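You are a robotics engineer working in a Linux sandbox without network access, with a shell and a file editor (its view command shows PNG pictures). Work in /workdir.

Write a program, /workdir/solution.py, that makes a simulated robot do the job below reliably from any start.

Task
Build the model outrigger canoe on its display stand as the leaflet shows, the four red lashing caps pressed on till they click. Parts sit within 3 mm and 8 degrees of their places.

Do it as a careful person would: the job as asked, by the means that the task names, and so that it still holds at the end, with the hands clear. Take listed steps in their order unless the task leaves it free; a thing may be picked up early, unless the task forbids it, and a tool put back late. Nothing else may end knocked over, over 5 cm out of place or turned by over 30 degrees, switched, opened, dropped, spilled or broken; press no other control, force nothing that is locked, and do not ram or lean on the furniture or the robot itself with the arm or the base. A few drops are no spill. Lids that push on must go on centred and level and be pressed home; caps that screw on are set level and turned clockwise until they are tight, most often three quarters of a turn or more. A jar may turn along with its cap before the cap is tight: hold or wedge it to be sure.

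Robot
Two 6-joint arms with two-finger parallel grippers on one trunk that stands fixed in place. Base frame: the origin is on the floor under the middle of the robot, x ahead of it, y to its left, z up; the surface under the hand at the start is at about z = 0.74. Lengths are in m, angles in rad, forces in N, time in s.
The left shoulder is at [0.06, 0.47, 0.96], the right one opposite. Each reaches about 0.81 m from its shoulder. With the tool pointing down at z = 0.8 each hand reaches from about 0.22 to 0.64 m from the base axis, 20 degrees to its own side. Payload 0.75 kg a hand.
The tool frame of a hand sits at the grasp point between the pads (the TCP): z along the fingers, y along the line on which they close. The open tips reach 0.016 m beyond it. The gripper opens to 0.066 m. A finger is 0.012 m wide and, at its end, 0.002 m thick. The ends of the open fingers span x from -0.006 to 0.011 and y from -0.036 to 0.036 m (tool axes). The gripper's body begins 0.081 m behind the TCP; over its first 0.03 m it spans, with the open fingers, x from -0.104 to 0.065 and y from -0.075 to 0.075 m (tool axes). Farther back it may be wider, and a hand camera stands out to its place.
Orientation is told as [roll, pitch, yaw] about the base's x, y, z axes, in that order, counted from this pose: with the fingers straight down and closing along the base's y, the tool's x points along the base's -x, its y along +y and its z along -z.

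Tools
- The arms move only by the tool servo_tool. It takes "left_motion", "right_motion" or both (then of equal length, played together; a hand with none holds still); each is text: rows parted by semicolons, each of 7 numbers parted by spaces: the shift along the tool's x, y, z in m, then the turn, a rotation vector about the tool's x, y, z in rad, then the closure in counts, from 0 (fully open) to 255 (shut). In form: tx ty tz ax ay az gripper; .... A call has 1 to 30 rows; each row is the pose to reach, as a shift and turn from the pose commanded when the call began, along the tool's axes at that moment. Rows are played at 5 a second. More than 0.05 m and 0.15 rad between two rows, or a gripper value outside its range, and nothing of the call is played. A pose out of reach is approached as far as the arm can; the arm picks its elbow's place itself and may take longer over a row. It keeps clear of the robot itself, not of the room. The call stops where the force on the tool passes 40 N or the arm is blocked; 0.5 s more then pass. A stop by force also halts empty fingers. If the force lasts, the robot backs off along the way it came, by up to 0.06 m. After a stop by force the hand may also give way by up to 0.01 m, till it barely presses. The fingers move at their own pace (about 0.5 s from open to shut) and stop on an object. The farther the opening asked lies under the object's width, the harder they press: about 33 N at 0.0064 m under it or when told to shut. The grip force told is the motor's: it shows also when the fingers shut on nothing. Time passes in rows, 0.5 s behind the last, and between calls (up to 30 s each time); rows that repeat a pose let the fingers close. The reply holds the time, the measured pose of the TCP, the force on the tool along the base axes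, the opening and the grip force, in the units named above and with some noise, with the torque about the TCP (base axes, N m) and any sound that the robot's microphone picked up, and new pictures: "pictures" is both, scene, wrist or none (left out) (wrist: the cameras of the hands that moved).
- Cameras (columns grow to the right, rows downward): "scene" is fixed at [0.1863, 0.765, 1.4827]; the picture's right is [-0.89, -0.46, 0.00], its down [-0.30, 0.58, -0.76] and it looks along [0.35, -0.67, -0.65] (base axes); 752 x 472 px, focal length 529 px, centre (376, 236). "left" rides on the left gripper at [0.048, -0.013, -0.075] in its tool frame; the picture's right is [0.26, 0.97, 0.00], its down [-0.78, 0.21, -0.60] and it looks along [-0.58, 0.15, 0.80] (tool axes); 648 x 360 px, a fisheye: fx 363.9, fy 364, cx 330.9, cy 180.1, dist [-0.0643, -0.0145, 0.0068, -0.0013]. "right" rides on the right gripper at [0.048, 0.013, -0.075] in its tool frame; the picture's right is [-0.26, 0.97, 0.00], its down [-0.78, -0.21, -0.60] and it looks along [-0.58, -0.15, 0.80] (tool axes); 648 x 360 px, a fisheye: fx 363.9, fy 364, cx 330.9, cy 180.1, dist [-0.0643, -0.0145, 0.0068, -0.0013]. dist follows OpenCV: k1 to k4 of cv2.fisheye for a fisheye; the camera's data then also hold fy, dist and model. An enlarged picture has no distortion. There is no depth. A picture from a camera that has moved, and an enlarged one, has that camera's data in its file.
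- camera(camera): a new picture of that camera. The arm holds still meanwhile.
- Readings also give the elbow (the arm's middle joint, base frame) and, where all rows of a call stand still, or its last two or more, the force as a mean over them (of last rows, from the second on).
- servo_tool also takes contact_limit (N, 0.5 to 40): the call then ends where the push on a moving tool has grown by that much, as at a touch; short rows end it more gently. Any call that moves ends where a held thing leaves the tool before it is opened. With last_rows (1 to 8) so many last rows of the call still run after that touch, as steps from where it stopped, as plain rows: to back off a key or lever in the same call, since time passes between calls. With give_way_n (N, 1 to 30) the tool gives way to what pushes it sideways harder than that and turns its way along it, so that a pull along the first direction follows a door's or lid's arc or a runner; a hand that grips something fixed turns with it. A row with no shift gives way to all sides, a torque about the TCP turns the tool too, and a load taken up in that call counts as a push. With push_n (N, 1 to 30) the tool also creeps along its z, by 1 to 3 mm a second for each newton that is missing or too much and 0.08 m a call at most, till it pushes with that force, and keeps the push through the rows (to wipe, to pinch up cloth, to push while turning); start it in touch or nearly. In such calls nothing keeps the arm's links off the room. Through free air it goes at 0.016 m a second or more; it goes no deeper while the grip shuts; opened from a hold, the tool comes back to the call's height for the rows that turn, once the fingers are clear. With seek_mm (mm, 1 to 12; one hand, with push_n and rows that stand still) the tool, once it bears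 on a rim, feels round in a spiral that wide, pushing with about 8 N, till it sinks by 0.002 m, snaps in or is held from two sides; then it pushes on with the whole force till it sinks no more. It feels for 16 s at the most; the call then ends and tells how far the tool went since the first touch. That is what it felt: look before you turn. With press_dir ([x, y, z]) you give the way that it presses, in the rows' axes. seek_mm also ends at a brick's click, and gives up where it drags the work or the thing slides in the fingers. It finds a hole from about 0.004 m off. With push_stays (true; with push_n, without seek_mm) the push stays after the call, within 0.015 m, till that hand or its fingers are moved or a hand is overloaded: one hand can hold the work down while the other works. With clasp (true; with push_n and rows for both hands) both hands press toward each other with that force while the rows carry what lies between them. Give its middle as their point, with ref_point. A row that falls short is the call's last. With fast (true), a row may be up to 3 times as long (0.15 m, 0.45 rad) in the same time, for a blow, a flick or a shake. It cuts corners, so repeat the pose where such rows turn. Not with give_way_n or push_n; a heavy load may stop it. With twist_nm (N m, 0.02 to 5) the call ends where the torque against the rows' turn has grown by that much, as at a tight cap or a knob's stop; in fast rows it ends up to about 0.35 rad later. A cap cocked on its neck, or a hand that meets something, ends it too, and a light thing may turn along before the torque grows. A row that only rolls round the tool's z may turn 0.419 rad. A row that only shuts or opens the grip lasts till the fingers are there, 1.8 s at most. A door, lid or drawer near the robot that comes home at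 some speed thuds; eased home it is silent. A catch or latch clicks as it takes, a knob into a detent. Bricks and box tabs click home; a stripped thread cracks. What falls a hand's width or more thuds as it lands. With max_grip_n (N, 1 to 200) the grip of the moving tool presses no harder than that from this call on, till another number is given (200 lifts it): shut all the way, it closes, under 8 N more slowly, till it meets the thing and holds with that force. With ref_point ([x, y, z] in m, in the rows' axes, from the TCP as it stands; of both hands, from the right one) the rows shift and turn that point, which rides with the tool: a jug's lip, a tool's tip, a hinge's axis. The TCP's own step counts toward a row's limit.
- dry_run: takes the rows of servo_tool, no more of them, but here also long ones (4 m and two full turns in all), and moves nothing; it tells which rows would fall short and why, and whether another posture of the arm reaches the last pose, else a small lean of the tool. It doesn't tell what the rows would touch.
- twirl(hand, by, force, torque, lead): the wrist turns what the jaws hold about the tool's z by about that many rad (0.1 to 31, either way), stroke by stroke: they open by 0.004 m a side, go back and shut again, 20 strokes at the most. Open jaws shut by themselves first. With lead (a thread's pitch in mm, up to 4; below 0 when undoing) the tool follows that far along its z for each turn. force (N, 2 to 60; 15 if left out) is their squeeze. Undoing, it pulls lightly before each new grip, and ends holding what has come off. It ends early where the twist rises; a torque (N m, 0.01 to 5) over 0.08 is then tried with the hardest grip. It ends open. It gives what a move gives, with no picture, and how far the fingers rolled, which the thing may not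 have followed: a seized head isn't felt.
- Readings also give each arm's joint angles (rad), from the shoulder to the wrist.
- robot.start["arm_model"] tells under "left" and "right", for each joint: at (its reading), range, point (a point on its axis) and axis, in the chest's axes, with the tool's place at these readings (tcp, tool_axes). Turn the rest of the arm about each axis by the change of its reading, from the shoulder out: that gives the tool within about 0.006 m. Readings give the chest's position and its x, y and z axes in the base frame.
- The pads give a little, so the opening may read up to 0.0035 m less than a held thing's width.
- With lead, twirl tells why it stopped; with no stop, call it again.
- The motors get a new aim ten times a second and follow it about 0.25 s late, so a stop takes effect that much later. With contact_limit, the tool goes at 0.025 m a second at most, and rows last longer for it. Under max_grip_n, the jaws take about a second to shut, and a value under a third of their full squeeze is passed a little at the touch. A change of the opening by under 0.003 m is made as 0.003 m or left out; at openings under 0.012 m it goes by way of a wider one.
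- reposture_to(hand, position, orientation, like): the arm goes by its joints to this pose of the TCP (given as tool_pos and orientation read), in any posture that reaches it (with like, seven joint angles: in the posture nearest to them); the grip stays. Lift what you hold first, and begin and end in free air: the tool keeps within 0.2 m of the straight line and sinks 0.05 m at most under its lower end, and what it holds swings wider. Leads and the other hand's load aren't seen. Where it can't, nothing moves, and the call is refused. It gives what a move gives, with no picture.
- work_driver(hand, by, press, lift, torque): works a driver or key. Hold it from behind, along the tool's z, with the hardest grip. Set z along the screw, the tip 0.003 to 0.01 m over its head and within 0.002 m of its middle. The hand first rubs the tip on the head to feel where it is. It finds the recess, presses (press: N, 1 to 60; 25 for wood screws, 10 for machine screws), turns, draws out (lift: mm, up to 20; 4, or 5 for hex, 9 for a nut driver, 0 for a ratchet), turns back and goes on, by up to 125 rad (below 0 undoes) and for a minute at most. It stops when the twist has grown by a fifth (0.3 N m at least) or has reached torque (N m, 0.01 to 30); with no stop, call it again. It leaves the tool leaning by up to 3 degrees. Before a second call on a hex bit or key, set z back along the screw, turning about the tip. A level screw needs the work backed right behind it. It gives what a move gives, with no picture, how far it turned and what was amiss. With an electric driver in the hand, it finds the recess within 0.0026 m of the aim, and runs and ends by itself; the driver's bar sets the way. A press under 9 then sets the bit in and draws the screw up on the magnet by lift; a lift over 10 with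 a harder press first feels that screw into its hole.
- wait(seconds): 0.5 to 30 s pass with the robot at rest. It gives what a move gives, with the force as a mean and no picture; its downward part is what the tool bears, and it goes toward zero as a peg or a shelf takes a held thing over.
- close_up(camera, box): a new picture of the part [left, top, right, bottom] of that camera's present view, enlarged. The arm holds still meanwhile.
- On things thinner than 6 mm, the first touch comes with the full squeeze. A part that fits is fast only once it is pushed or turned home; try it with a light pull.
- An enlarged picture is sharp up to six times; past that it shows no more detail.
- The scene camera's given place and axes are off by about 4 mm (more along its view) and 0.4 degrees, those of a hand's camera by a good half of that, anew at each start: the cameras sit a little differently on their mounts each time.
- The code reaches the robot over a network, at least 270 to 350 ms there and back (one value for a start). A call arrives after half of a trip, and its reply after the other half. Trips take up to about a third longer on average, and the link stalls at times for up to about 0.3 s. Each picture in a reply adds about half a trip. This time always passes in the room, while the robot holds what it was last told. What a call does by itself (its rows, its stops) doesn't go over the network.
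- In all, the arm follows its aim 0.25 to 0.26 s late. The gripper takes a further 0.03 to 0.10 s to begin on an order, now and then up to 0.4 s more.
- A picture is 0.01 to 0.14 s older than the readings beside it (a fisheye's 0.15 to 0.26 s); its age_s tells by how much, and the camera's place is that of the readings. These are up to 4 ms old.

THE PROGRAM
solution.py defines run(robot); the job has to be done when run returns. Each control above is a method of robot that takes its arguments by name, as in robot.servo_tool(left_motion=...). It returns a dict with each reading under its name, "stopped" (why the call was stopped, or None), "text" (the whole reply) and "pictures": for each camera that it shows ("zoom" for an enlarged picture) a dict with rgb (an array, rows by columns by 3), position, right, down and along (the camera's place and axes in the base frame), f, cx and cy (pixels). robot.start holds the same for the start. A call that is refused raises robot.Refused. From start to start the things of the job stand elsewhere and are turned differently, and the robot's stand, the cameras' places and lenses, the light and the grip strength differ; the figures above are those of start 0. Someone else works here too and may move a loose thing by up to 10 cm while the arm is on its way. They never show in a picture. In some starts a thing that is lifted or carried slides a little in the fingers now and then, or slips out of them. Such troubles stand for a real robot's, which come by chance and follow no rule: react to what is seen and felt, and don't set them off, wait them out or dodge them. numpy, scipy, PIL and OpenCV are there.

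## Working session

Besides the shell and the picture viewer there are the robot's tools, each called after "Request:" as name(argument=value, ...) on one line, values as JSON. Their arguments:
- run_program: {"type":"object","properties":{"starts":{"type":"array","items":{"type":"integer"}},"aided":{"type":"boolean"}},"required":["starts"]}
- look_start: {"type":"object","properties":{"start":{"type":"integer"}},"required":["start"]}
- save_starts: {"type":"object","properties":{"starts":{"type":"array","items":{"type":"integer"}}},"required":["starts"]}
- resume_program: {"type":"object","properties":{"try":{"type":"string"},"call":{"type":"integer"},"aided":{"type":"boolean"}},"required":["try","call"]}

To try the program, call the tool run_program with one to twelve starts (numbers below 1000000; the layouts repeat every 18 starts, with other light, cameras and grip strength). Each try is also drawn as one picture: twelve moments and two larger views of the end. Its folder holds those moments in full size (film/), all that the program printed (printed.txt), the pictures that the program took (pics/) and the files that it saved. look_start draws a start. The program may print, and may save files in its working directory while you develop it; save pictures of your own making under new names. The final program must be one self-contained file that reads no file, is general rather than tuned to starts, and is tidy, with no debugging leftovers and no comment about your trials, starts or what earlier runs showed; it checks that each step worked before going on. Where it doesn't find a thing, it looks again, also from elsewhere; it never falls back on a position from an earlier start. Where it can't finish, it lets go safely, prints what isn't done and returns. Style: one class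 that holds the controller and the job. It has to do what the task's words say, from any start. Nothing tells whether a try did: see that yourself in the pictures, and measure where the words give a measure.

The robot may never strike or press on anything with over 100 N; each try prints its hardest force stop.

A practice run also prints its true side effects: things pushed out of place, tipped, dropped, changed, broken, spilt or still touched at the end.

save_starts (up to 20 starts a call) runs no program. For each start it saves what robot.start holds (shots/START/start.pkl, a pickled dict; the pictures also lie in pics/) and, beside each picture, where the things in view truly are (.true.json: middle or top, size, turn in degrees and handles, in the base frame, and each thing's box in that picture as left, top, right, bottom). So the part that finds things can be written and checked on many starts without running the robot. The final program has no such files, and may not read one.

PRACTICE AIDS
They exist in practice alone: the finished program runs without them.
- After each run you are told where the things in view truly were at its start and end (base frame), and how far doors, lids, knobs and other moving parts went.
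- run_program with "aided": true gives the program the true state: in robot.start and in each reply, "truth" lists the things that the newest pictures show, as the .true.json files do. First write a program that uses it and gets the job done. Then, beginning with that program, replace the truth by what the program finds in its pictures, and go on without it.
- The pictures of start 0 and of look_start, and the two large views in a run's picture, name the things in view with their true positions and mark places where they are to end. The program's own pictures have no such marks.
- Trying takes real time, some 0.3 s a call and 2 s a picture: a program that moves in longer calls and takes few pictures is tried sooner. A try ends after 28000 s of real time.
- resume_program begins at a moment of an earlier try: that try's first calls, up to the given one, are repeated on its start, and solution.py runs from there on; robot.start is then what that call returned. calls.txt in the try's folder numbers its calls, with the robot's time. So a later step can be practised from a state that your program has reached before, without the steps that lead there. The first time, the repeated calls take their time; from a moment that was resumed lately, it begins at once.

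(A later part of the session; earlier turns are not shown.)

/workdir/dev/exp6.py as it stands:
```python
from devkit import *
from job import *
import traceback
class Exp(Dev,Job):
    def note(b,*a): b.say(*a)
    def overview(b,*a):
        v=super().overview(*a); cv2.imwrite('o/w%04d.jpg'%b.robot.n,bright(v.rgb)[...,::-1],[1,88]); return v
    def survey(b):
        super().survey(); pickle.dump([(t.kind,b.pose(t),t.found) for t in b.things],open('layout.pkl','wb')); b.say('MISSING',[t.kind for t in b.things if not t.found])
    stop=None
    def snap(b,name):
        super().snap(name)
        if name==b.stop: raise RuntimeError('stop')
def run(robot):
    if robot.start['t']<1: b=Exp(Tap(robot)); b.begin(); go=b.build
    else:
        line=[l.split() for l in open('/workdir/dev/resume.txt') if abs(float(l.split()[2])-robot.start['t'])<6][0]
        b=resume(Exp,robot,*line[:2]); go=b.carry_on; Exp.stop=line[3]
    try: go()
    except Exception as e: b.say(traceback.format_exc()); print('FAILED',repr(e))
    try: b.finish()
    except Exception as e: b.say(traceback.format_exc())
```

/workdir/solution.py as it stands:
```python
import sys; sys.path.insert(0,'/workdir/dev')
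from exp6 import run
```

```bash
cd /workdir && sed -n 208,250p runs/057_start95/log.txt | cut -c1-200; sed -n 330,424p src/hands.py; sed -n 205,216p runs/057_start95/calls.txt | cut -c1-400
```

```text
[333 683s] examine [395.  13. 748.] ['stand']
[337 688s]   try stand [0.724 0.924 0.812]
[338 688s] confirm left stand [np.float64(0.74), np.float64(0.71)] [357.  31. 757.]
[338 688s] recheck float
[342 700s]   insp [0.76 0.58] [nan nan] rel [0.5 0.8 0.2 0.4 0.  0.3] [-49.5 -60.7  21.5]
[342 700s] drag 3.77 -> 0.01 at 0.94
[345 711s]   sighted stand [0.734]
[347 714s]   sighted stand [0.775 0.815 0.771]
[350 718s] grip stand left 56.9 56.4
[355 728s] recheck float
[358 733s]   insp [0.78 0.56] [nan nan] rel [-0.   1.1  0.4  1.4  0.  -0. ] [-50.  -60.2  21.7]
[358 733s] drag 1.97 -> 0.00 at 0.94
[360 738s]   sighted stand [0.75]
[362 741s]   sighted stand [0.773 0.79  0.756]
[367 747s] grip stand left 56.9 56.4
[372 756s] recheck float
[375 761s]   insp [0.78 0.57] [nan nan] rel [-0.2  0.7  0.4  1.6  0.2 -0.7] [-50.2 -60.   21.9]
[375 761s] drag 1.16 -> 0.01 at 0.94
[377 766s]   sighted stand [0.733]
[379 769s]   sighted stand [0.776 0.791 0.766]
[383 775s] grip stand left 56.9 56.4
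[388 783s] recheck float
[391 786s]   insp [0.78 0.58] [nan nan] rel [-0.4 -0.5  0.3 -0.8  0.5 -0.5] [-50.4 -61.3  22.1]
[391 786s] drag 0.32 -> 0.01 at 0.94
[393 791s]   sighted stand [0.734]
[395 793s]   sighted stand [0.784 0.799 0.759]
[399 799s] grip stand left 56.9 56.4
[404 808s] recheck float
[408 818s]   insp [0.74 0.59] [nan nan] rel [-0.  -0.4 -0.3 -0.5  0.2 -0.5] [-50.  -61.3  21.2]
[408 818s] drag -0.17 -> 0.00 at 0.94
[408 818s] drag -0.17 -> 0.00 at 0.89
[408 818s] drag -0.17 -> 0.00 at 0.00
[408 818s] plan 1.36 right [23.  0. 25.] [-0.588  0.    -0.809] None
[414 832s]   REGAIN hull [0.75 0.75] [0.77 0.76] [ 0.2  1.   0.  -3.4 -9.2 -5.7]
[416 832s]   insp [0.77 0.54] [0.82 0.71] rel [-3.5  1.3 28.4  0.1  1.1 -0.1] [-40.8  -0.1   9.6]
[420 839s]   insp [0.78 0.52] [0.8  0.71] rel [-1.6 -0.6 15.9 -0.7  0.   0.5] [-40.7  -0.1   9.5]
[423 844s]   trimmed 3 [-0.3  0.3  0.  -0.6  0.3 -0.2] 6.4
[424 846s]   down 8.5 [-2.2  0.3  7.8 -0.1 -0.3  0.2] 8.1
[425 847s]   down 4.5 [-1.5 -1.   4.2 -0.1  0.1 -0.2] 4.3
[426 849s]   down 0.5 [ 0.  -0.3  0.6  0.1  0.2 -0.1] 0.7
[428 849s]   insp [0.77 0.54] [0.79 0.69] rel [-0.7 -0.6 -0.2 -0.2  0.3  0.1] [-40.6   0.    9.4]
[432 854s]   insp [0.76 0.47] [0.79 0.69] rel [ 0.2 -1.2 -0.8 -0.6  0.1  0.2] [-59.8  53.3  20.6]
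[432 854s] drag -0.16 -> 0.00 at 0.94
            self.make_room(hand, [stance(0), stance(0.045), shifted(stance(0), Z * 0.05)], (thing.form, inverse(grasp.T)))
        wide = self.clearance(hand, self.solve(hand, stance(0.045)), self.obstacles(hand), WIDEST) > 8 * MM
        self.travel(hand, stance(0.045), WIDEST if wide else opening, not giver)
        if sure:
            self.loosen(thing, 0.3, [0.004, 0.004, 0.05], self.pose(thing))
        else:
            self.loosen(thing, [1.5, 1.5, 0.2], [0.003, 0.003, 0.02])
        if sure or not giver:
            self.sighted(arm.camera, thing, sure=sure)
        elif not self.regain(thing, [arm.camera, self.arms[giver].camera]).any():
            raise Setback("the %s can't be made out in the hand" % thing.kind)
        arm.closure, arm.grasp = int(np.interp(opening, *CLOSURES)), grasp
        self.slide(hand, stance(0.02))
        self.sighted(arm.camera, thing, apply(self.pose(thing), grasp.point), sure)
        self.slide(hand, stance(0))
        self.settle(hand, stance(0), PAD, [1.6, 1.6, 1.6], 3)
        self.grip(hand, 0)
        self.note("grip", thing.kind, hand, round(self.opening(hand) / MM, 1), round(grasp.width / MM, 1))
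        if not -5 * MM < self.opening(hand) - grasp.width < 2.5 * MM or self.opening(hand) < 0.8 * MM:
            self.open_and_leave(hand)
            self.lose(thing, "the fingers did not close on the %s" % thing.kind)
        self.attach(thing, arm)
        arm.load, arm.held_at, thing.propped = thing, self.opening(hand), False
        if giver:
            self.open_and_leave(giver)
        point, closing, axis = apply(thing.T, grasp.point), thing.T[:3, :3] @ grasp.T[:3, 1], thing.T[:3, 2]
        R = swing(unit(Y - axis * axis[1]) if grasp.spins else closing, Y)
        thing.T = frame(R, point * [1, 0, 1] - R @ point) @ thing.T
        self.loosen(thing, np.add([0.7, 0.7, 0.5], 4 * abs(askew)), [0.015, 0.025, 0.015 + 0.04 * grasp.spins], self.pads(hand))

    def pads(self, hand):
        """The frame between the pads: they close along its y, and its z is the held part's as nearly as can be."""
        x, _, z = self.arms[hand].load.T[:3, 2]
        return self.tool(hand) @ frame(rotation(Y * math.atan2(x, z)), PAD)

    def forget(self, thing, fallen=False):
        thing.lingers = not hasattr(thing.parent, "hand")
        self.attach(thing, None)
        thing.found, thing.fallen, thing.seen_at = False, thing.fallen or fallen, self.middle(thing)

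    def lose(self, thing, why, fallen=False):
        """Gives up a thing's pose, unless it is in a hand, and with it the step."""
        if not hasattr(thing.parent, "hand"):
            self.forget(thing, fallen)
        raise Setback(why)

    def sighted(self, camera, thing, point=None, sure=False):
        """Refines a thing's pose, or that of its part around a point between the fingers; unless it is sure, the picture has to bear it out."""
        things = [thing, *(self.fingers(camera.parent) if point is not None else [])]
        points = None if point is None else [point, *[apply(self.pose(finger), PAD) for finger in things[1:]]]
        scores = self.look(camera, things, points, 0.02 if point is None else min(0.045, 0.012 + thing.form.radius))
        self.note("  sighted", thing.kind, scores)
        if not sure and scores[0] < (FAIR if point is None else POOR) and not self.regain(thing, [camera]).any():
            self.lose(thing, "the %s is not where it was" % thing.kind)

    def slack(self, thing):
        """How a thing may have shifted, in the fingers, in its joints or where it stands: a frame, and mm and rad along its axes."""
        if hasattr(thing.parent, "hand"):
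            spins = thing.parent.grasp.spins
            return self.pads(thing.parent.hand), np.array([6 - 4 * spins, 0.5, 6]), np.array([0.02, 0.4 - 0.2 * spins, 0.02 + 0.2 * spins])
        if thing.parent:
            return self.pose(thing), np.array([2, 2, 4]), np.array([0.05, 0.05, 0.1])
        return frame(p=self.middle(thing)), np.array([5, 5, 2]), np.array([0.04, 0.04, 0.15])

    def regain(self, thing, cameras):
        """Searches pictures of a whole thing for it near its last pose; gives their scores, or zeros if they don't show it."""
        W, (about, shift, turn) = self.pose(thing), self.slack(thing)
        views = [self.expose(self.photograph(camera, apply(W, thing.form.corners), 0.03), self.things) for camera in cameras]
        steps = self.random.normal(size=(1500, 6)) * np.r_[shift * MM, turn]
        poses = np.array([about @ twist(step) for step in steps]) @ inverse(about) @ W
        best = best_poses(views, thing.form, poses, 0.3 * shift + 0.6, 0.15 * turn + 0.01, apply(inverse(W), about[:3, 3]), 8, about[:3, :3])[0][0]
        before, results = self.remember(), []
        for T, handicap in ((W, 0), (best, 0.03)):
            thing.T = inverse(self.pose(thing.parent)) @ T
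            self.loosen(thing, 0.2 * shift + 0.4, 0.1 * turn + 0.01, about)
            scores = np.nan_to_num([self.match(view, [thing])[0] for view in views], nan=POOR)
            results.append((scores.mean() - handicap, scores, self.remember()))
            self.restore(before)
        _, scores, memory = max(results, key=lambda result: result[0])
        shown = scores.max() > (FAIR if scores.min() >= POOR else GOOD + 0.06)
        self.restore(memory if shown else before)
        if hasattr(thing.parent, "hand") and thing.parent.grasp.spins:
            self.centre(thing.parent.hand)
        self.note("  REGAIN", thing.kind, *[result[1].round(2) for result in results], (untwist(inverse(about) @ self.pose(thing) @ inverse(W) @ about) * 1e3).round(1))
        return scores * shown

    def open_and_leave(self, hand):
        arm = self.arms[hand]
        arm.load = None
        self.grip(hand, spread_for(arm.grasp.width))
        self.slide(hand, self.tool(hand) @ frame(p=-Z * 0.045), 0.1)

    def release(self, hand, parent):
        self.attach(self.arms[hand].load, parent)
        self.open_and_leave(hand)
205 445.5 s servo_tool
206 445.9 s close_up
207 447.9 s servo_tool
208 449.1 s servo_tool
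209 450.1 s servo_tool
210 451.6 s servo_tool
211 455.3 s servo_tool
212 456.5 s reposture_to
213 458.2 s servo_tool
214 458.6 s close_up
215 459.9 s close_up
216 464.4 s servo_tool
```

```bash
cd /workdir && grep -n "!! 211\|!! 227\|!! 315\|!! 313" runs/057_start95/log.txt | cut -c1-1500; sed -n 95,132p runs/057_start95/log.txt | cut -c1-200; grep -n "stand" src/kit.py
```

```text
119:   !! 211 servo_tool {'stopped in row 11 (left hand)': 'the held thing left the tool; the commanded pose is now the measured one', 'stopped': 'stopped in row 11 (left hand): the held thing left the tool; the commanded pose is now the measured one'}
131:   !! 227 servo_tool {'stopped in row 15 (left hand)': 'the held thing left the tool; the commanded pose is now the measured one', 'stopped': 'stopped in row 15 (left hand): the held thing left the tool; the commanded pose is now the measured one'}
191:   !! 313 servo_tool {'stopped in row 25 (left hand)': 'the held thing left the tool; the commanded pose is now the measured one', 'stopped': 'stopped in row 25 (left hand): the held thing left the tool; the commanded pose is now the measured one'}
193:   !! 315 servo_tool {'stopped in row 4 (left hand)': 'the held thing left the tool; the commanded pose is now the measured one', 'stopped': 'stopped in row 4 (left hand): the held thing left the tool; the commanded pose is now the measured one'}
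[159 335s]   sighted cap [0.844]
[164 343s]   sighted cap [0.848]
[164 343s] park boom
[164 343s] plan 1.28 right [ 0. 52.  6.] [ 0.    -0.743 -0.669] None
[166 353s]   sighted boom [0.754]
[168 356s]   sighted boom [0.737 0.747 0.814]
[171 362s] grip boom right 14.0 14.2
[174 372s]   sighted boom [0.782]
[179 380s]   sighted boom [0.789]
[179 380s] park seat
[179 380s] plan 0.00 right [ 0.  0. 14.] [ 0.  0. -1.] None
[181 390s]   sighted seat [0.775]
[183 392s]   sighted seat [0.747 0.767 0.845]
[185 396s] grip seat right 13.0 14.0
[188 402s]   sighted seat [0.718]
[193 409s]   sighted seat [0.801]
[193 409s] plan 2.48 right [23.  0. 25.] [-0.588  0.    -0.809] None
[195 422s]   sighted hull [0.749]
[197 424s]   sighted hull [0.761 0.771 0.821]
[200 429s] grip hull right 46.1 45.5
[202 438s] drag 12.09 -> 0.00 at 0.94
[204 443s]   sighted stand [0.702]
[206 446s]   sighted stand [0.666 0.794 0.77 ]
[210 452s] grip stand left 56.9 56.4
   !! 211 servo_tool {'stopped in row 11 (left hand)': 'the held thing left the tool; the commanded pose is now the measured one', 'stopped': 'stopped in row 11 (left hand): the held thing left the to
[211 455s] SETBACK Setback('the left hand was stopped: stopped in row 11 (left hand): the held thing left the tool; the commanded pose is now the measured one')
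[213 458s] examine [558. 125. 748.] ['stand']
[214 458s]   try stand [0.605 0.864 0.953]
[215 458s] confirm scene stand [np.float64(0.74), np.float64(0.7)] [607. 114. 758.]
[217 464s] recheck stand True True
[217 464s] recheck float
[220 468s]   insp [0.81 0.64] [0.77 0.72] rel [-0.2  0.7 -0.7  0.1  0.3  0.2] [-50.2 -60.7  20.8]
[220 468s] drag 10.27 -> 0.00 at 0.94
[222 475s]   sighted stand [0.696]
[224 478s]   sighted stand [0.7   0.794 0.769]
[226 482s] grip stand left 56.9 56.4
   !! 227 servo_tool {'stopped in row 15 (left hand)': 'the held thing left the tool; the commanded pose is now the measured one', 'stopped': 'stopped in row 15 (left hand): the held thing left the to
[227 486s] SETBACK Setback('the left hand was stopped: stopped in row 15 (left hand): the held thing left the tool; the commanded pose is now the measured one')
49:    "stand": kind(stand_shape(), 1, (0, 0, 7), [-Z], *[site((s * x, y, 24), Y, Z, width, 48) for s in (-1, 1) for x, y, width in ((50, -61, 37), (60, 55, 56.4))]),
73:TOPS = {"stand": np.array([150, 87.5, 12]) * MM, "rail": np.array([4.7, 61.2, 4.4]) * MM,
79:KIT = ("stand", "hull", "float", "post_rack", "sail_rack", "paddle_rack", "large_sail", "small_sail", "stern", "paddle", "paddle", "platform",
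82:# The parts that lie in the stand's cradles.
89:    Each has a part's place on the stand (mm), how deep the part goes in, and its joints: the step that holds it there
101:    stand = step("stand", (0, 0, 0), 0)
102:    outrigger = step("float", (0, float_y, keel), 12, (stand, (-50, 0, 0)), (stand, (50, 0, 0)))
103:    hull = step("hull", (0, hull_y, keel), 12, (stand, (-60, 0, 0)), (stand, (60, 0, 0)))
115:        step("paddle", (x, -5.3, 14), 16.3, (stand, foot))
```

```bash
cd /workdir && cat dev/build.py && cat src/head.txt && python dev/build.py && wc solution.py && python -m pyflakes solution.py 2>&1 | head; grep -n "note\b\|snap(\|open(\|pickle" solution.py
```

```text
"""python dev/build.py [out]: joins src/* into one self-contained file"""
import ast,re,sys
SRC='/workdir/src/'
def stripped(name):
    text=open(SRC+name+'.py').read(); tree=ast.parse(text); lines=text.split('\n'); drop=set()
    def dev(s): return isinstance(s,ast.Expr) and isinstance(s.value,ast.Call) and isinstance(s.value.func,ast.Attribute) and s.value.func.attr in('note','snap')
    for node in ast.walk(tree):
        for field in('body','orelse','finalbody'):
            body=getattr(node,field,None)
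            if isinstance(body,list):
                assert not body or not all(dev(s) for s in body),(name,body[0].lineno)
                for s in body:
                    if dev(s) or isinstance(s,ast.ImportFrom) and s.names[0].name=='*': drop|=set(range(s.lineno-1,s.end_lineno))
                    if isinstance(s,ast.FunctionDef) and s.name in('note','rel'): drop|=set(range(s.lineno-1,s.end_lineno+1))
    return '\n'.join(l for i,l in enumerate(lines) if i not in drop).strip('\n')
head=open(SRC+'head.txt').read().strip('\n')
parts=[head+'\n'+stripped('geo')]+[stripped(n) for n in('forms','shapes','sight','body','kit')]
consts,bodies=[],[]
for n in('core','hands','seek','fit','job'):
    a,b=re.split(r'^class (?:Core|Hands|Seek|Fit|Job)\b.*\n',stripped(n),flags=re.M)
    if n=='core': a,exc=a.split('class Setback'); exc='class Setback'+exc.strip('\n')
    if n=='job': b,run=b.split('\ndef run(')
    if a.strip(): consts.append(a.strip('\n'))
    bodies.append(b.strip('\n'))
parts+=['# ------------------------------------------------------------------ the job\n\n'+'\n'.join(consts),exc,
        'class Builder:\n    """The controller of both arms, and the job that they do."""\n\n'+'\n\n'.join(bodies),'def run('+run.replace('Job(','Builder(').strip('\n')]
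text='\n\n\n'.join(parts)+'\n'
tree=ast.parse(text)
# unused names
names=[n.id for n in ast.walk(tree) if isinstance(n,ast.Name) and isinstance(n.ctx,ast.Load)]+[n.attr for n in ast.walk(tree) if isinstance(n,ast.Attribute)]
for n in ast.walk(tree):
    if isinstance(n,ast.FunctionDef):
        if n.name not in names and n.name not in('run','__init__'): print('unused def',n.name)
        loads={x.id for x in ast.walk(n) if isinstance(x,ast.Name) and isinstance(x.ctx,ast.Load)}
        un={x.id for x in ast.walk(n) if isinstance(x,ast.Name) and isinstance(x.ctx,ast.Store)}|{a.arg for a in n.args.args}
        un-=loads|{'_','self'}
        if un: print('unused in',n.name,un)
for n in tree.body:
    if isinstance(n,ast.Assign):
        for x in ast.walk(n.targets[0]):
            if isinstance(x,ast.Name) and x.id not in names: print('unused const',x.id)
defs=[n.name for c in tree.body if isinstance(c,ast.ClassDef) for n in c.body if isinstance(n,ast.FunctionDef)]
print('dups',{d for d in defs if defs.count(d)>1},'lines',text.count('\n'),'longest',max(map(len,text.split('\n'))))
open(sys.argv[1] if len(sys.argv)>1 else '/workdir/solution.py','w').write(text)
"""Builds the model outrigger canoe on its display stand.

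The parts are found by laying the outlines of their known shapes on the cameras' pictures. One Kalman filter holds their
poses together with the errors of the arms and cameras. The stand is drawn within easy reach; then each part is taken
up, brought over its place while both hands' cameras watch, lowered into its joints and checked. The caps are pressed
till they are heard to click.
"""
dups set() lines 3042 longest 182
  3042  21201 172896 solution.py
python3.13: No module named pyflakes
```

```bash
cd /workdir && python -c "import solution; print('ok')" && cp solution.py dev/solution_058.py && df -h . | tail -1
```

```text
ok
/dev/vda        252G   25G   57G  30% /
```

Request:
run_program(starts=[100,101,102,103,104,105,106,107])

```text
start 100: the program ran to its end; ended at 1898 s after 1111 calls; force stops 0; side effects: none; picture: runs/058_start100/film.png
truly, at the start (base frame, m): canoe display stand middle [0.52, 0.043, 0.758], turned -85.0 degrees; canoe hull middle [0.301, 0.129, 0.769], turned -92.0 degrees; outrigger float middle [0.375, 0.009, 0.769], turned -97.0 degrees; outrigger boom middle [0.497, -0.233, 0.749], turned 91.0 degrees; outrigger boom middle [0.565, -0.169, 0.749], turned 93.0 degrees; canoe seat middle [0.459, -0.304, 0.751], turned 18.0 degrees; canoe seat middle [0.539, -0.49, 0.751], turned 73.0 degrees; canoe seat middle [0.321, -0.391, 0.751], turned -52.0 degrees; bamboo platform middle [0.468, -0.375, 0.756], turned 180.0 degrees; tiki figure middle [0.498, 0.27, 0.764], turned -27.0 degrees; little drum middle [0.361, 0.508, 0.755], turned 70.0 degrees; carved prow middle [0.287, 0.521, 0.746], turned 170.0 degrees; tall stern post middle [0.46, 0.462, 0.791], turned -90.0 degrees; paddle middle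 [0.385, 0.45, 0.799], turned -90.0 degrees; paddle middle [0.385, 0.37, 0.799], turned -90.0 degrees; large beige sail middle [0.56, 0.443, 0.873], turned -90.0 degrees
truly, at the end (base frame, m): canoe display stand middle [0.392, 0.021, 0.758], turned -91.0 degrees; canoe hull middle [0.446, 0.02, 0.791], turned 89.0 degrees; outrigger float middle [0.33, 0.022, 0.791], turned -91.0 degrees; outrigger boom middle [0.386, -0.063, 0.811], turned -91.0 degrees; outrigger boom middle [0.39, 0.106, 0.811], turned -91.0 degrees; canoe seat middle [0.446, 0.066, 0.799], turned -91.0 degrees; canoe seat middle [0.446, 0.02, 0.799], turned -91.0 degrees; canoe seat middle [0.444, -0.026, 0.799], turned -91.0 degrees; bamboo platform middle [0.388, 0.022, 0.821], turned 89.0 degrees; tiki figure middle [0.389, 0.057, 0.845], turned -90.0 degrees; little drum middle [0.388, -0.014, 0.836], turned 104.0 degrees; carved prow middle [0.45, 0.226, 0.809], turned -91.0 degrees; tall stern post middle [0.442, -0.171, 0.833], turned -91.0 degrees; paddle middle [0.389, 0.148, 0.809], turned -90.0 degrees; paddle middle [0.384, -0.108, 0.809], turned -91.0 degrees; large beige sail middle [0.448, 0.1, 0.915], turned -91.0 degrees
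The canoe is built.

start 101: the program ran to its end; ended at 1907 s after 1120 calls; force stops 0; side effects: none; picture: runs/058_start101/film.png
truly, at the start (base frame, m): canoe display stand middle [0.544, -0.003, 0.758], turned 73.0 degrees; canoe hull middle [0.316, 0.079, 0.769], turned -87.0 degrees; outrigger float middle [0.386, 0.05, 0.769], turned -90.0 degrees; outrigger boom middle [0.577, -0.206, 0.749], turned -90.0 degrees; outrigger boom middle [0.352, -0.485, 0.749], turned -9.0 degrees; canoe seat middle [0.398, -0.225, 0.751], turned -1.0 degrees; canoe seat middle [0.36, -0.353, 0.751], turned -107.0 degrees; canoe seat middle [0.416, -0.319, 0.751], turned -167.0 degrees; bamboo platform middle [0.564, -0.373, 0.756], turned 1.0 degrees; tiki figure middle [0.583, 0.205, 0.764], turned -90.0 degrees; little drum middle [0.441, 0.213, 0.755], turned -82.0 degrees; carved prow middle [0.401, 0.548, 0.746], turned -113.0 degrees; tall stern post middle [0.46, 0.462, 0.791], turned -90.0 degrees; paddle middle [0.385, 0.45, 0.799], turned -90.0 degrees; paddle middle [0.385, 0.37, 0.799], turned -90.0 degrees; large beige sail middle [0.56, 0.443, 0.873], turned -90.0 degrees
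truly, at the end (base frame, m): canoe display stand middle [0.391, -0.003, 0.758], turned 88.0 degrees; canoe hull middle [0.337, -0.001, 0.791], turned -92.0 degrees; outrigger float middle [0.453, -0.005, 0.791], turned -92.0 degrees; outrigger boom middle [0.398, 0.082, 0.811], turned 88.0 degrees; outrigger boom middle [0.392, -0.088, 0.811], turned -92.0 degrees; canoe seat middle [0.339, 0.045, 0.799], turned -92.0 degrees; canoe seat middle [0.337, -0.001, 0.799], turned -92.0 degrees; canoe seat middle [0.336, -0.047, 0.799], turned 88.0 degrees; bamboo platform middle [0.395, -0.003, 0.821], turned -92.0 degrees; tiki figure middle [0.394, -0.04, 0.845], turned 86.0 degrees; little drum middle [0.396, 0.033, 0.836], turned 99.0 degrees; carved prow middle [0.33, -0.207, 0.809], turned 88.0 degrees; tall stern post middle [0.345, 0.191, 0.833], turned 88.0 degrees; paddle middle [0.399, 0.128, 0.809], turned 88.0 degrees; paddle middle [0.392, -0.134, 0.809], turned -93.0 degrees; large beige sail middle [0.334, -0.081, 0.915], turned 88.0 degrees
At 629 s: the boom is not where it was
The canoe is built.

start 102: the program ran to its end; ended at 1847 s after 1036 calls; force stops 1, the hardest at 44 N; side effects: none; picture: runs/058_start102/film.png
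truly, at the start (base frame, m): canoe display stand middle [0.535, -0.03, 0.758], turned -102.0 degrees; canoe hull middle [0.32, -0.044, 0.769], turned -90.0 degrees; outrigger float middle [0.388, -0.036, 0.769], turned -89.0 degrees; outrigger boom middle [0.527, -0.303, 0.749], turned 89.0 degrees; outrigger boom middle [0.573, -0.34, 0.749], turned -89.0 degrees; canoe seat middle [0.51, -0.219, 0.751], turned -86.0 degrees; canoe seat middle [0.292, -0.31, 0.751], turned -20.0 degrees; canoe seat middle [0.426, -0.239, 0.751], turned -114.0 degrees; bamboo platform middle [0.512, -0.439, 0.756], turned -9.0 degrees; tiki figure middle [0.268, 0.018, 0.764], turned 5.0 degrees; little drum middle [0.37, 0.198, 0.755], turned -98.0 degrees; carved prow middle [0.295, 0.324, 0.746], turned -134.0 degrees; tall stern post middle [0.46, 0.362, 0.791], turned -90.0 degrees; paddle middle [0.385, 0.35, 0.799], turned -90.0 degrees; paddle middle [0.385, 0.27, 0.799], turned -90.0 degrees; large beige sail middle [0.56, 0.343, 0.873], turned -90.0 degrees
truly, at the end (base frame, m): canoe display stand middle [0.397, -0.016, 0.758], turned -93.0 degrees; canoe hull middle [0.452, -0.019, 0.791], turned -93.0 degrees; outrigger float middle [0.336, -0.014, 0.791], turned -93.0 degrees; outrigger boom middle [0.39, -0.102, 0.811], turned 87.0 degrees; outrigger boom middle [0.398, 0.068, 0.811], turned 87.0 degrees; canoe seat middle [0.45, -0.064, 0.799], turned -93.0 degrees; canoe seat middle [0.452, -0.019, 0.799], turned -93.0 degrees; canoe seat middle [0.454, 0.027, 0.799], turned 87.0 degrees; bamboo platform middle [0.394, -0.016, 0.821], turned -93.0 degrees; tiki figure middle [0.396, 0.019, 0.845], turned -91.0 degrees; little drum middle [0.392, -0.052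, 0.836], turned 64.0 degrees; carved prow middle [0.462, 0.187, 0.809], turned -93.0 degrees; tall stern post middle [0.443, -0.211, 0.833], turned -93.0 degrees; paddle middle [0.4, 0.109, 0.809], turned -93.0 degrees; paddle middle [0.386, -0.144, 0.809], turned -92.0 degrees; large beige sail middle [0.455, 0.061, 0.915], turned -93.0 degrees
At 1249 s: the left hand was stopped: stopped in row 5 (left hand): the force on the tool passed its limit at 44 N (the readings are from after the stop); the commanded pose is now the measured one
The canoe is built.

start 103: the program ran to its end; ended at 1943 s after 1130 calls; force stops 0; side effects: none; picture: runs/058_start103/film.png
truly, at the start (base frame, m): canoe display stand middle [0.646, 0.104, 0.758], turned 177.0 degrees; canoe hull middle [0.321, 0.063, 0.769], turned -90.0 degrees; outrigger float middle [0.41, 0.065, 0.769], turned -78.0 degrees; outrigger boom middle [0.405, -0.198, 0.749], turned -96.0 degrees; outrigger boom middle [0.54, -0.099, 0.749], turned -27.0 degrees; canoe seat middle [0.542, -0.202, 0.751], turned -73.0 degrees; canoe seat middle [0.348, -0.292, 0.751], turned 18.0 degrees; canoe seat middle [0.633, -0.417, 0.751], turned -95.0 degrees; bamboo platform middle [0.538, -0.277, 0.749], turned -9.0 degrees; tiki figure middle [0.501, 0.232, 0.764], turned 87.0 degrees; little drum middle [0.266, 0.076, 0.755], turned -19.0 degrees; carved prow middle [0.323, 0.529, 0.746], turned -163.0 degrees; tall stern post middle [0.46, 0.462, 0.791], turned -90.0 degrees; paddle middle [0.385, 0.45, 0.799], turned -90.0 degrees; paddle middle [0.385, 0.37, 0.799], turned -90.0 degrees; large beige sail middle [0.56, 0.443, 0.873], turned -90.0 degrees
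truly, at the end (base frame, m): canoe display stand middle [0.407, 0.005, 0.758], turned 93.0 degrees; canoe hull middle [0.352, 0.002, 0.791], turned -86.0 degrees; outrigger float middle [0.468, 0.008, 0.791], turned -87.0 degrees; outrigger boom middle [0.405, 0.089, 0.811], turned 93.0 degrees; outrigger boom middle [0.415, -0.08, 0.811], turned 93.0 degrees; canoe seat middle [0.352, 0.002, 0.799], turned -86.0 degrees; canoe seat middle [0.348, 0.048, 0.799], turned -86.0 degrees; canoe seat middle [0.354, -0.044, 0.799], turned -86.0 degrees; bamboo platform middle [0.41, 0.004, 0.821], turned 93.0 degrees; tiki figure middle [0.412, -0.032, 0.845], turned 90.0 degrees; little drum middle [0.409, 0.04, 0.836], turned 43.0 degrees; carved prow middle [0.365, -0.203, 0.809], turned 94.0 degrees; tall stern post middle [0.34, 0.194, 0.833], turned 94.0 degrees; paddle middle [0.406, 0.133, 0.809], turned 92.0 degrees; paddle middle [0.418, -0.123, 0.809], turned -88.0 degrees; large beige sail middle [0.357, -0.078, 0.915], turned 94.0 degrees
At 210 s: the right hand was stopped: stopped in row 5 (right hand): the held thing left the tool; the commanded pose is now the measured one
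At 352 s: the stand is not where it was dragged
At 1527 s: the paddle does not sit right
The canoe is built.

start 104: the program ran to its end; ended at 1855 s after 1062 calls; force stops 0; side effects: none; picture: runs/058_start104/film.png
truly, at the start (base frame, m): canoe display stand middle [0.532, 0.07, 0.758], turned -88.0 degrees; canoe hull middle [0.322, 0.091, 0.769], turned -88.0 degrees; outrigger float middle [0.4, 0.071, 0.769], turned -92.0 degrees; outrigger boom middle [0.602, -0.209, 0.749], turned 73.0 degrees; outrigger boom middle [0.377, -0.219, 0.749], turned -143.0 degrees; canoe seat middle [0.353, -0.438, 0.751], turned 21.0 degrees; canoe seat middle [0.379, -0.329, 0.751], turned -1.0 degrees; canoe seat middle [0.605, -0.462, 0.751], turned -143.0 degrees; bamboo platform middle [0.557, -0.34, 0.756], turned 13.0 degrees; tiki figure middle [0.674, 0.333, 0.764], turned -99.0 degrees; little drum middle [0.41, 0.261, 0.755], turned -27.0 degrees; carved prow middle [0.532, 0.574, 0.746], turned -29.0 degrees; tall stern post middle [0.46, 0.462, 0.791], turned -90.0 degrees; paddle middle [0.385, 0.45, 0.799], turned -90.0 degrees; paddle middle [0.385, 0.37, 0.799], turned -90.0 degrees; large beige sail middle [0.56, 0.443, 0.873], turned -90.0 degrees
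truly, at the end (base frame, m): canoe display stand middle [0.388, 0.03, 0.758], turned -88.0 degrees; canoe hull middle [0.441, 0.032, 0.791], turned -88.0 degrees; outrigger float middle [0.326, 0.027, 0.791], turned -88.0 degrees; outrigger boom middle [0.38, 0.115, 0.811], turned -87.0 degrees; outrigger boom middle [0.387, -0.055, 0.811], turned 93.0 degrees; canoe seat middle [0.44, 0.078, 0.799], turned -88.0 degrees; canoe seat middle [0.441, 0.032, 0.799], turned -88.0 degrees; canoe seat middle [0.443, -0.013, 0.799], turned -88.0 degrees; bamboo platform middle [0.384, 0.029, 0.821], turned 92.0 degrees; tiki figure middle [0.383, 0.065, 0.845], turned -88.0 degrees; little drum middle [0.386, -0.008, 0.836], turned -42.0 degrees; carved prow middle [0.434, 0.238, 0.809], turned -88.0 degrees; tall stern post middle [0.449, -0.16, 0.833], turned -88.0 degrees; paddle middle [0.388, -0.099, 0.809], turned -87.0 degrees; paddle middle [0.377, 0.158, 0.809], turned -88.0 degrees; large beige sail middle [0.439, 0.113, 0.915], turned -88.0 degrees
At 862 s: the cap is not where it was
At 1125 s: the tiki does not sit right
The canoe is built.

start 105: the program ran to its end; ended at 2285 s after 1267 calls; force stops 0; side effects: none; picture: runs/058_start105/film.png
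truly, at the start (base frame, m): canoe display stand middle [0.511, -0.008, 0.758], turned -91.0 degrees; canoe hull middle [0.303, -0.005, 0.769], turned 98.0 degrees; outrigger float middle [0.386, 0.0, 0.769], turned -90.0 degrees; outrigger boom middle [0.51, -0.221, 0.749], turned -88.0 degrees; outrigger boom middle [0.384, -0.52, 0.749], turned -92.0 degrees; canoe seat middle [0.653, -0.223, 0.751], turned 81.0 degrees; canoe seat middle [0.315, -0.338, 0.751], turned 176.0 degrees; canoe seat middle [0.309, -0.272, 0.751], turned 40.0 degrees; bamboo platform middle [0.579, -0.491, 0.749], turned -127.0 degrees; tiki figure middle [0.397, 0.438, 0.764], turned 91.0 degrees; little drum middle [0.676, 0.353, 0.755], turned 53.0 degrees; carved prow middle [0.655, 0.081, 0.746], turned -145.0 degrees; tall stern post middle [0.46, 0.412, 0.791], turned -90.0 degrees; paddle middle [0.385, 0.4, 0.799], turned -90.0 degrees; paddle middle [0.385, 0.32, 0.799], turned -90.0 degrees; large beige sail middle [0.56, 0.393, 0.873], turned -90.0 degrees
truly, at the end (base frame, m): canoe display stand middle [0.389, 0.015, 0.758], turned -88.0 degrees; canoe hull middle [0.443, 0.017, 0.791], turned 93.0 degrees; outrigger float middle [0.328, 0.012, 0.791], turned -87.0 degrees; outrigger boom middle [0.381, 0.099, 0.811], turned -87.0 degrees; outrigger boom middle [0.39, -0.071, 0.811], turned -87.0 degrees; canoe seat middle [0.441, 0.063, 0.799], turned 93.0 degrees; canoe seat middle [0.443, 0.017, 0.799], turned 94.0 degrees; canoe seat middle [0.446, -0.029, 0.799], turned -86.0 degrees; bamboo platform middle [0.386, 0.014, 0.821], turned -87.0 degrees; tiki figure middle [0.383, 0.05, 0.845], turned -85.0 degrees; little drum middle [0.388, -0.023, 0.836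], turned -33.0 degrees; carved prow middle [0.431, 0.223, 0.809], turned -87.0 degrees; tall stern post middle [0.455, -0.175, 0.833], turned -87.0 degrees; paddle middle [0.389, -0.113, 0.809], turned 92.0 degrees; paddle middle [0.378, 0.142, 0.809], turned 91.0 degrees; large beige sail middle [0.439, 0.097, 0.915], turned -87.0 degrees
At 685 s: the cap is not where it was
At 1349 s: the prow has been drawn nearer
At 1679 s: the stern did not go in
At 1962 s: out of the left hand's reach
The canoe is built.

start 106: the program ran to its end; ended at 1827 s after 1073 calls; force stops 0; side effects: none; picture: runs/058_start106/film.png
truly, at the start (base frame, m): canoe display stand middle [0.514, -0.078, 0.758], turned -92.0 degrees; canoe hull middle [0.294, -0.11, 0.769], turned -91.0 degrees; outrigger float middle [0.36, -0.031, 0.769], turned -88.0 degrees; outrigger boom middle [0.427, -0.369, 0.749], turned 90.0 degrees; outrigger boom middle [0.523, -0.596, 0.749], turned 102.0 degrees; canoe seat middle [0.35, -0.469, 0.751], turned -93.0 degrees; canoe seat middle [0.565, -0.325, 0.751], turned -77.0 degrees; canoe seat middle [0.361, -0.26, 0.751], turned -18.0 degrees; bamboo platform middle [0.562, -0.501, 0.756], turned 1.0 degrees; tiki figure middle [0.302, 0.176, 0.764], turned 142.0 degrees; little drum middle [0.498, 0.346, 0.755], turned 58.0 degrees; carved prow middle [0.671, -0.157, 0.746], turned 87.0 degrees; tall stern post middle [0.46, 0.312, 0.791], turned -90.0 degrees; paddle middle [0.385, 0.3, 0.799], turned -90.0 degrees; paddle middle [0.385, 0.22, 0.799], turned -90.0 degrees; large beige sail middle [0.56, 0.293, 0.873], turned -90.0 degrees
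truly, at the end (base frame, m): canoe display stand middle [0.39, -0.025, 0.758], turned -89.0 degrees; canoe hull middle [0.443, -0.024, 0.791], turned 92.0 degrees; outrigger float middle [0.328, -0.026, 0.791], turned -88.0 degrees; outrigger boom middle [0.388, -0.11, 0.811], turned -88.0 degrees; outrigger boom middle [0.383, 0.06, 0.811], turned 91.0 degrees; canoe seat middle [0.445, -0.069, 0.799], turned 93.0 degrees; canoe seat middle [0.443, -0.024, 0.799], turned 92.0 degrees; canoe seat middle [0.441, 0.022, 0.799], turned -88.0 degrees; bamboo platform middle [0.385, -0.025, 0.821], turned -88.0 degrees; tiki figure middle [0.384, 0.011, 0.845], turned -88.0 degrees; little drum middle [0.386, -0.061, 0.836], turned 167.0 degrees; carved prow middle [0.436, 0.182, 0.809], turned -88.0 degrees; tall stern post middle [0.45, -0.216, 0.833], turned -88.0 degrees; paddle middle [0.387, -0.153, 0.809], turned 91.0 degrees; paddle middle [0.381, 0.103, 0.809], turned 92.0 degrees; large beige sail middle [0.44, 0.057, 0.915], turned -88.0 degrees
At 1146 s: the prow has been drawn nearer
The canoe is built.

start 107: the program ran to its end; ended at 1985 s after 1162 calls; force stops 0; side effects: none; picture: runs/058_start107/film.png
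truly, at the start (base frame, m): canoe display stand middle [0.536, 0.084, 0.758], turned -95.0 degrees; canoe hull middle [0.312, 0.164, 0.769], turned -94.0 degrees; outrigger float middle [0.397, 0.128, 0.769], turned -91.0 degrees; outrigger boom middle [0.556, -0.21, 0.749], turned -83.0 degrees; outrigger boom middle [0.638, -0.336, 0.749], turned 47.0 degrees; canoe seat middle [0.628, -0.117, 0.751], turned -170.0 degrees; canoe seat middle [0.374, -0.229, 0.751], turned -59.0 degrees; canoe seat middle [0.396, -0.428, 0.751], turned 171.0 degrees; bamboo platform middle [0.508, -0.436, 0.751], turned 81.0 degrees; tiki figure middle [0.644, 0.429, 0.764], turned -146.0 degrees; little drum middle [0.507, 0.282, 0.755], turned -80.0 degrees; carved prow middle [0.293, 0.427, 0.746], turned -124.0 degrees; tall stern post middle [0.46, 0.462, 0.791], turned -90.0 degrees; paddle middle [0.385, 0.45, 0.799], turned -90.0 degrees; paddle middle [0.385, 0.37, 0.799], turned -90.0 degrees; large beige sail middle [0.56, 0.443, 0.873], turned -90.0 degrees
truly, at the end (base frame, m): canoe display stand middle [0.387, 0.042, 0.758], turned -90.0 degrees; canoe hull middle [0.441, 0.041, 0.791], turned -91.0 degrees; outrigger float middle [0.325, 0.042, 0.791], turned -91.0 degrees; outrigger boom middle [0.382, -0.043, 0.811], turned -90.0 degrees; outrigger boom middle [0.384, 0.127, 0.811], turned -90.0 degrees; canoe seat middle [0.441, 0.088, 0.799], turned -91.0 degrees; canoe seat middle [0.44, -0.004, 0.799], turned -91.0 degrees; canoe seat middle [0.441, 0.041, 0.799], turned 89.0 degrees; bamboo platform middle [0.382, 0.042, 0.821], turned -90.0 degrees; tiki figure middle [0.383, 0.078, 0.845], turned -89.0 degrees; little drum middle [0.382, 0.007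, 0.836], turned 87.0 degrees; carved prow middle [0.444, 0.247, 0.809], turned -91.0 degrees; tall stern post middle [0.438, -0.151, 0.833], turned -91.0 degrees; paddle middle [0.38, -0.086, 0.809], turned 89.0 degrees; paddle middle [0.382, 0.17, 0.809], turned -91.0 degrees; large beige sail middle [0.442, 0.122, 0.915], turned -91.0 degrees
At 154 s: the left hand was stopped: stopped in row 5 (left hand): the held thing left the tool; the commanded pose is now the measured one
The canoe is built.
```

```bash
cd /workdir && ls runs/058_start100 runs/058_start100/film | head -50; python -c "
from PIL import Image
print(Image.open('runs/058_start100/film.png').size)"
```

```text
runs/058_start100:
calls.txt
film
film.png
pics
printed.txt
solution.py

runs/058_start100/film:
00_0s.png
01_47s.png
02_94s.png
03_157s.png
04_260s.png
05_408s.png
06_661s.png
07_816s.png
08_1007s.png
09_1246s.png
10_1541s.png
11_1898s.png
(1280, 1000)
```

View /workdir/runs/058_start100/film.png

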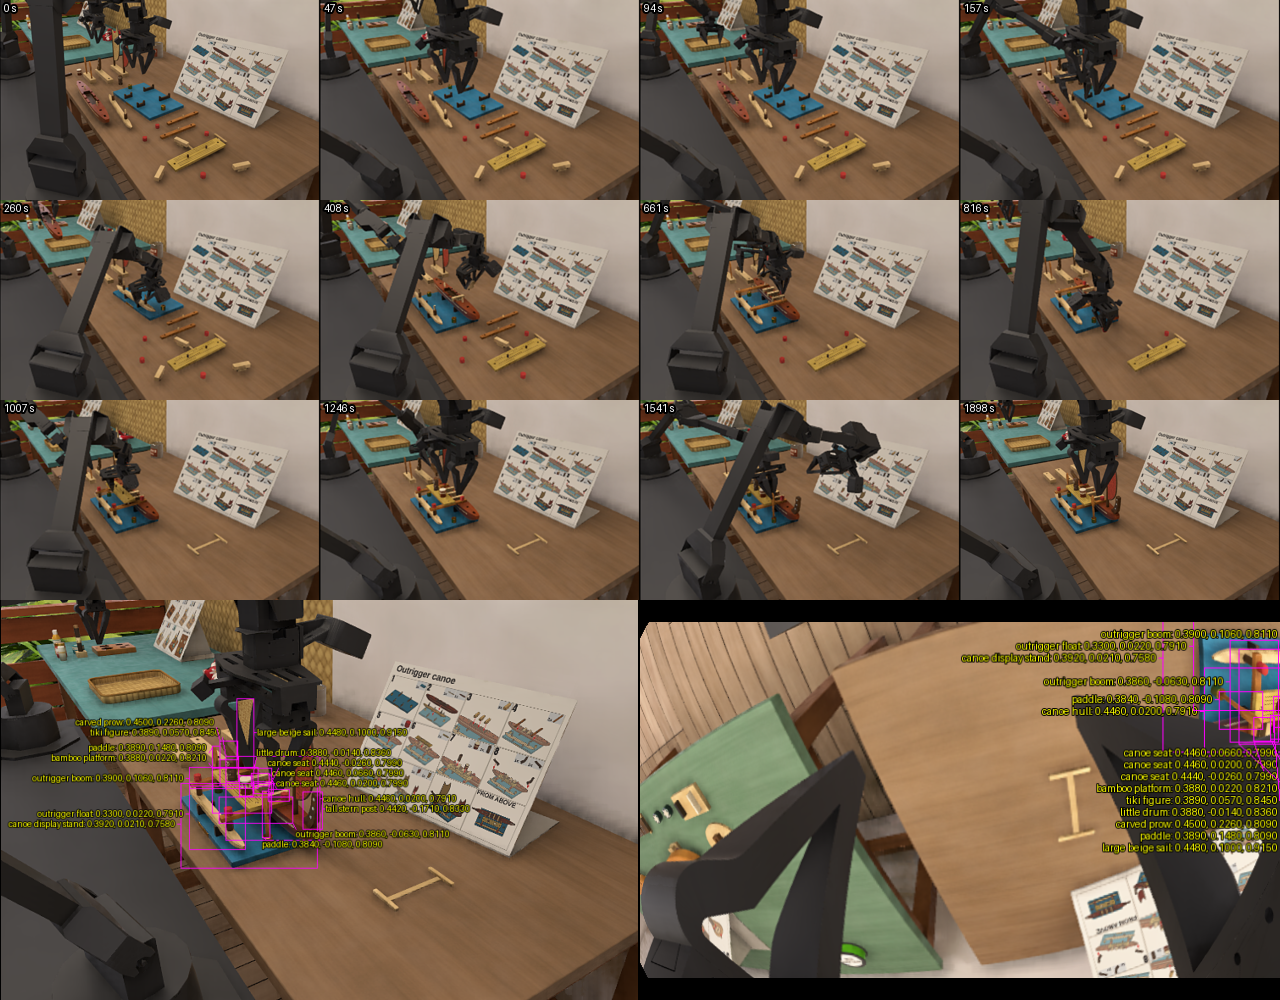

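View /workdir/runs/058_start100/film/11_1898s.png

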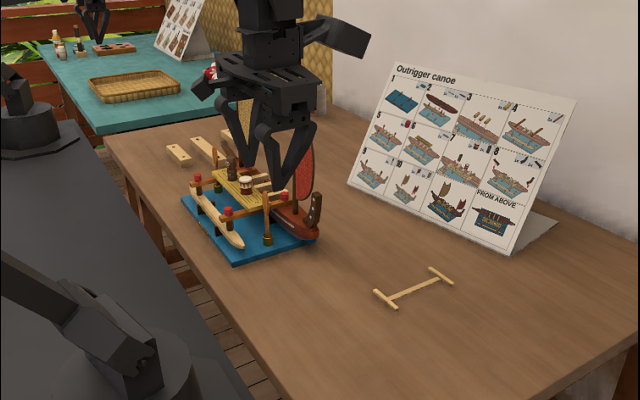

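```bash
cd /workdir && tail -12 runs/058_start100/calls.txt; grep -n "def retire" -A32 src/hands.py; ls runs/058_start100/pics | tail -12; cat dev/pics.py
```

```text
1100 1877.7 s close_up
1101 1878.5 s close_up
1102 1879.3 s close_up
1103 1879.9 s close_up
1104 1880.5 s close_up
1105 1881.2 s close_up
1106 1881.9 s close_up
1107 1887.7 s servo_tool
1108 1892.1 s servo_tool
1109 1892.5 s close_up
1110 1893.3 s close_up
1111 1897.6 s servo_tool
76:    def retire(self, hand, insist=True):
77-        """Takes the hand out of the way, turned so that what it holds has room."""
78-        load, points = self.load(hand), self.cloud()
79-        poses = [frame(rotation(Z * yaw) @ DOWN, REST * [1, SIDE[hand], 1]) for yaw in (0, np.pi / 2, -np.pi / 2)]
80-        T = max(poses, key=lambda T: min(0.025, self.clearance(hand, self.solve(hand, T), points, WIDEST, load))) if load else poses[0]
81-        if norm((self.tool(hand) - T)[:3, 3]) > 0.04:
82-            self.travel(hand, T, None if load else WIDEST, insist)
83-
84-    # -------------------------------------------------------------- choosing grasps
85-
86-    def goal(self, step):
87-        """Where a step's part belongs, given where the parts that hold it are."""
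88-        frames = [self.pose(host.thing) @ inverse(host.T) @ step.T for host in step.hosts]
89-        points = np.array([apply(W, point) for W, point in zip(frames, step.points)])
90-        R = frames[0][:3, :3]
91-        if len(points) == 2:
92-            R = swing(R @ unit(step.points[1] - step.points[0]), unit(points[1] - points[0])) @ R
93-        return frame(R, points.mean(0) - R @ step.points.mean(0))
94-
95-    def awkwardness(self, hand, T, width, lift=0.04):
96-        """A cost for the hand to stand at each T, go up by lift and back off, minding only its joints and the table."""
97-        q = self.solve(hand, T)
98-        room = leeway(q)
99-        free = (room > 0.03) & (tip_height(T, spread_for(width)) > TABLE) & (headroom(T, BODY[hand].corners) > 7 * MM)
100-        near = T[free]
101-        free[free] = np.minimum(*[leeway(self.solve(hand, shifted(near, way))) for way in (Z * lift, near[..., :3, 2] * -0.045)]) > 0
102-        lean = np.arccos(np.clip(-T[..., 2, 2], -1, 1))
103-        return np.where(free, 3 * np.maximum(0, 0.3 - room) + 4 * np.maximum(0, STRETCHED + 0.1 - q[..., 2]) + 0.5 * lean**2, np.inf)
104-
105-    def tightness(self, hand, T, width, points):
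106-        """A cost for how near the points the hand comes at T and on its way in."""
107-        gap = self.clearance(hand, self.solve(hand, T), points, spread_for(width), furniture=False)
108-        if gap < 2.5 * MM or self.clearance(hand, self.solve(hand, T @ frame(p=Z * -0.045)), points, spread_for(width), furniture=False) < 4 * MM:
986_zoom.json
986_zoom.png
987_zoom.json
987_zoom.png
988_zoom.json
988_zoom.png
990_zoom.json
990_zoom.png
992_zoom.json
992_zoom.png
999_zoom.json
999_zoom.png
"""python dev/pics.py RUN t0 t1 [cols size]: contact sheet of a built-file run's enlarged pictures between two times."""
import os,sys,json
sys.path.insert(0,'/workdir/dev')
from sheet import sheet
def listing(r):
    calls=[l.split() for l in open(f'/workdir/runs/{r}/calls.txt') if l[0].isdigit()]
    cu=[(int(c[0]),float(c[1])) for c in calls if c[3]=='close_up']
    pics=sorted(int(f.split('_')[0]) for f in os.listdir(f'/workdir/runs/{r}/pics') if f.endswith('zoom.png'))
    return [(c,t,f'/workdir/runs/{r}/pics/{p:03d}_zoom.png') for (c,t),p in zip(cu,pics)]
if __name__=='__main__':
    r,t0,t1=sys.argv[1],float(sys.argv[2]),float(sys.argv[3])
    L=[x for x in listing(r) if t0<=x[1]<=t1]
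    print(len(L))
    L=L[:30]
    sheet([f for _,_,f in L],'/workdir/v/a.png',int(sys.argv[4]) if len(sys.argv)>4 else 5,int(sys.argv[5]) if len(sys.argv)>5 else 320,['%d %.0fs'%(c,t) for c,t,_ in L])
```

```bash
cd /workdir && export OMP_NUM_THREADS=1 && grep -n "^REST" src/*.py; cat dev/sheet.py; python dev/pics.py 058_start100 1850 1900 6 300
```

```text
src/hands.py:3:REST = np.array([0.24, 0.42, 1.07])
import sys
from PIL import Image, ImageDraw
def sheet(fs,out,cols=3,size=None,labels=None):
    ims=[Image.open(f).convert('RGB') if isinstance(f,str) else Image.fromarray(f) for f in fs]
    if size: ims=[i.resize((size,int(size*i.height/i.width)),Image.LANCZOS) for i in ims]
    w=max(i.width for i in ims); h=max(i.height for i in ims)
    W=Image.new('RGB',(w*cols,h*((len(ims)+cols-1)//cols)))
    for k,i in enumerate(ims):
        t=labels[k] if labels else (fs[k].split('/')[-1] if isinstance(fs[k],str) else str(k))
        ImageDraw.Draw(i).text((3,3),t,fill=(255,255,0)); W.paste(i,((k%cols)*w,(k//cols)*h))
    W.save(out)
if __name__=='__main__': sheet(sys.argv[4:],sys.argv[1],int(sys.argv[2]),int(sys.argv[3]))
22
```

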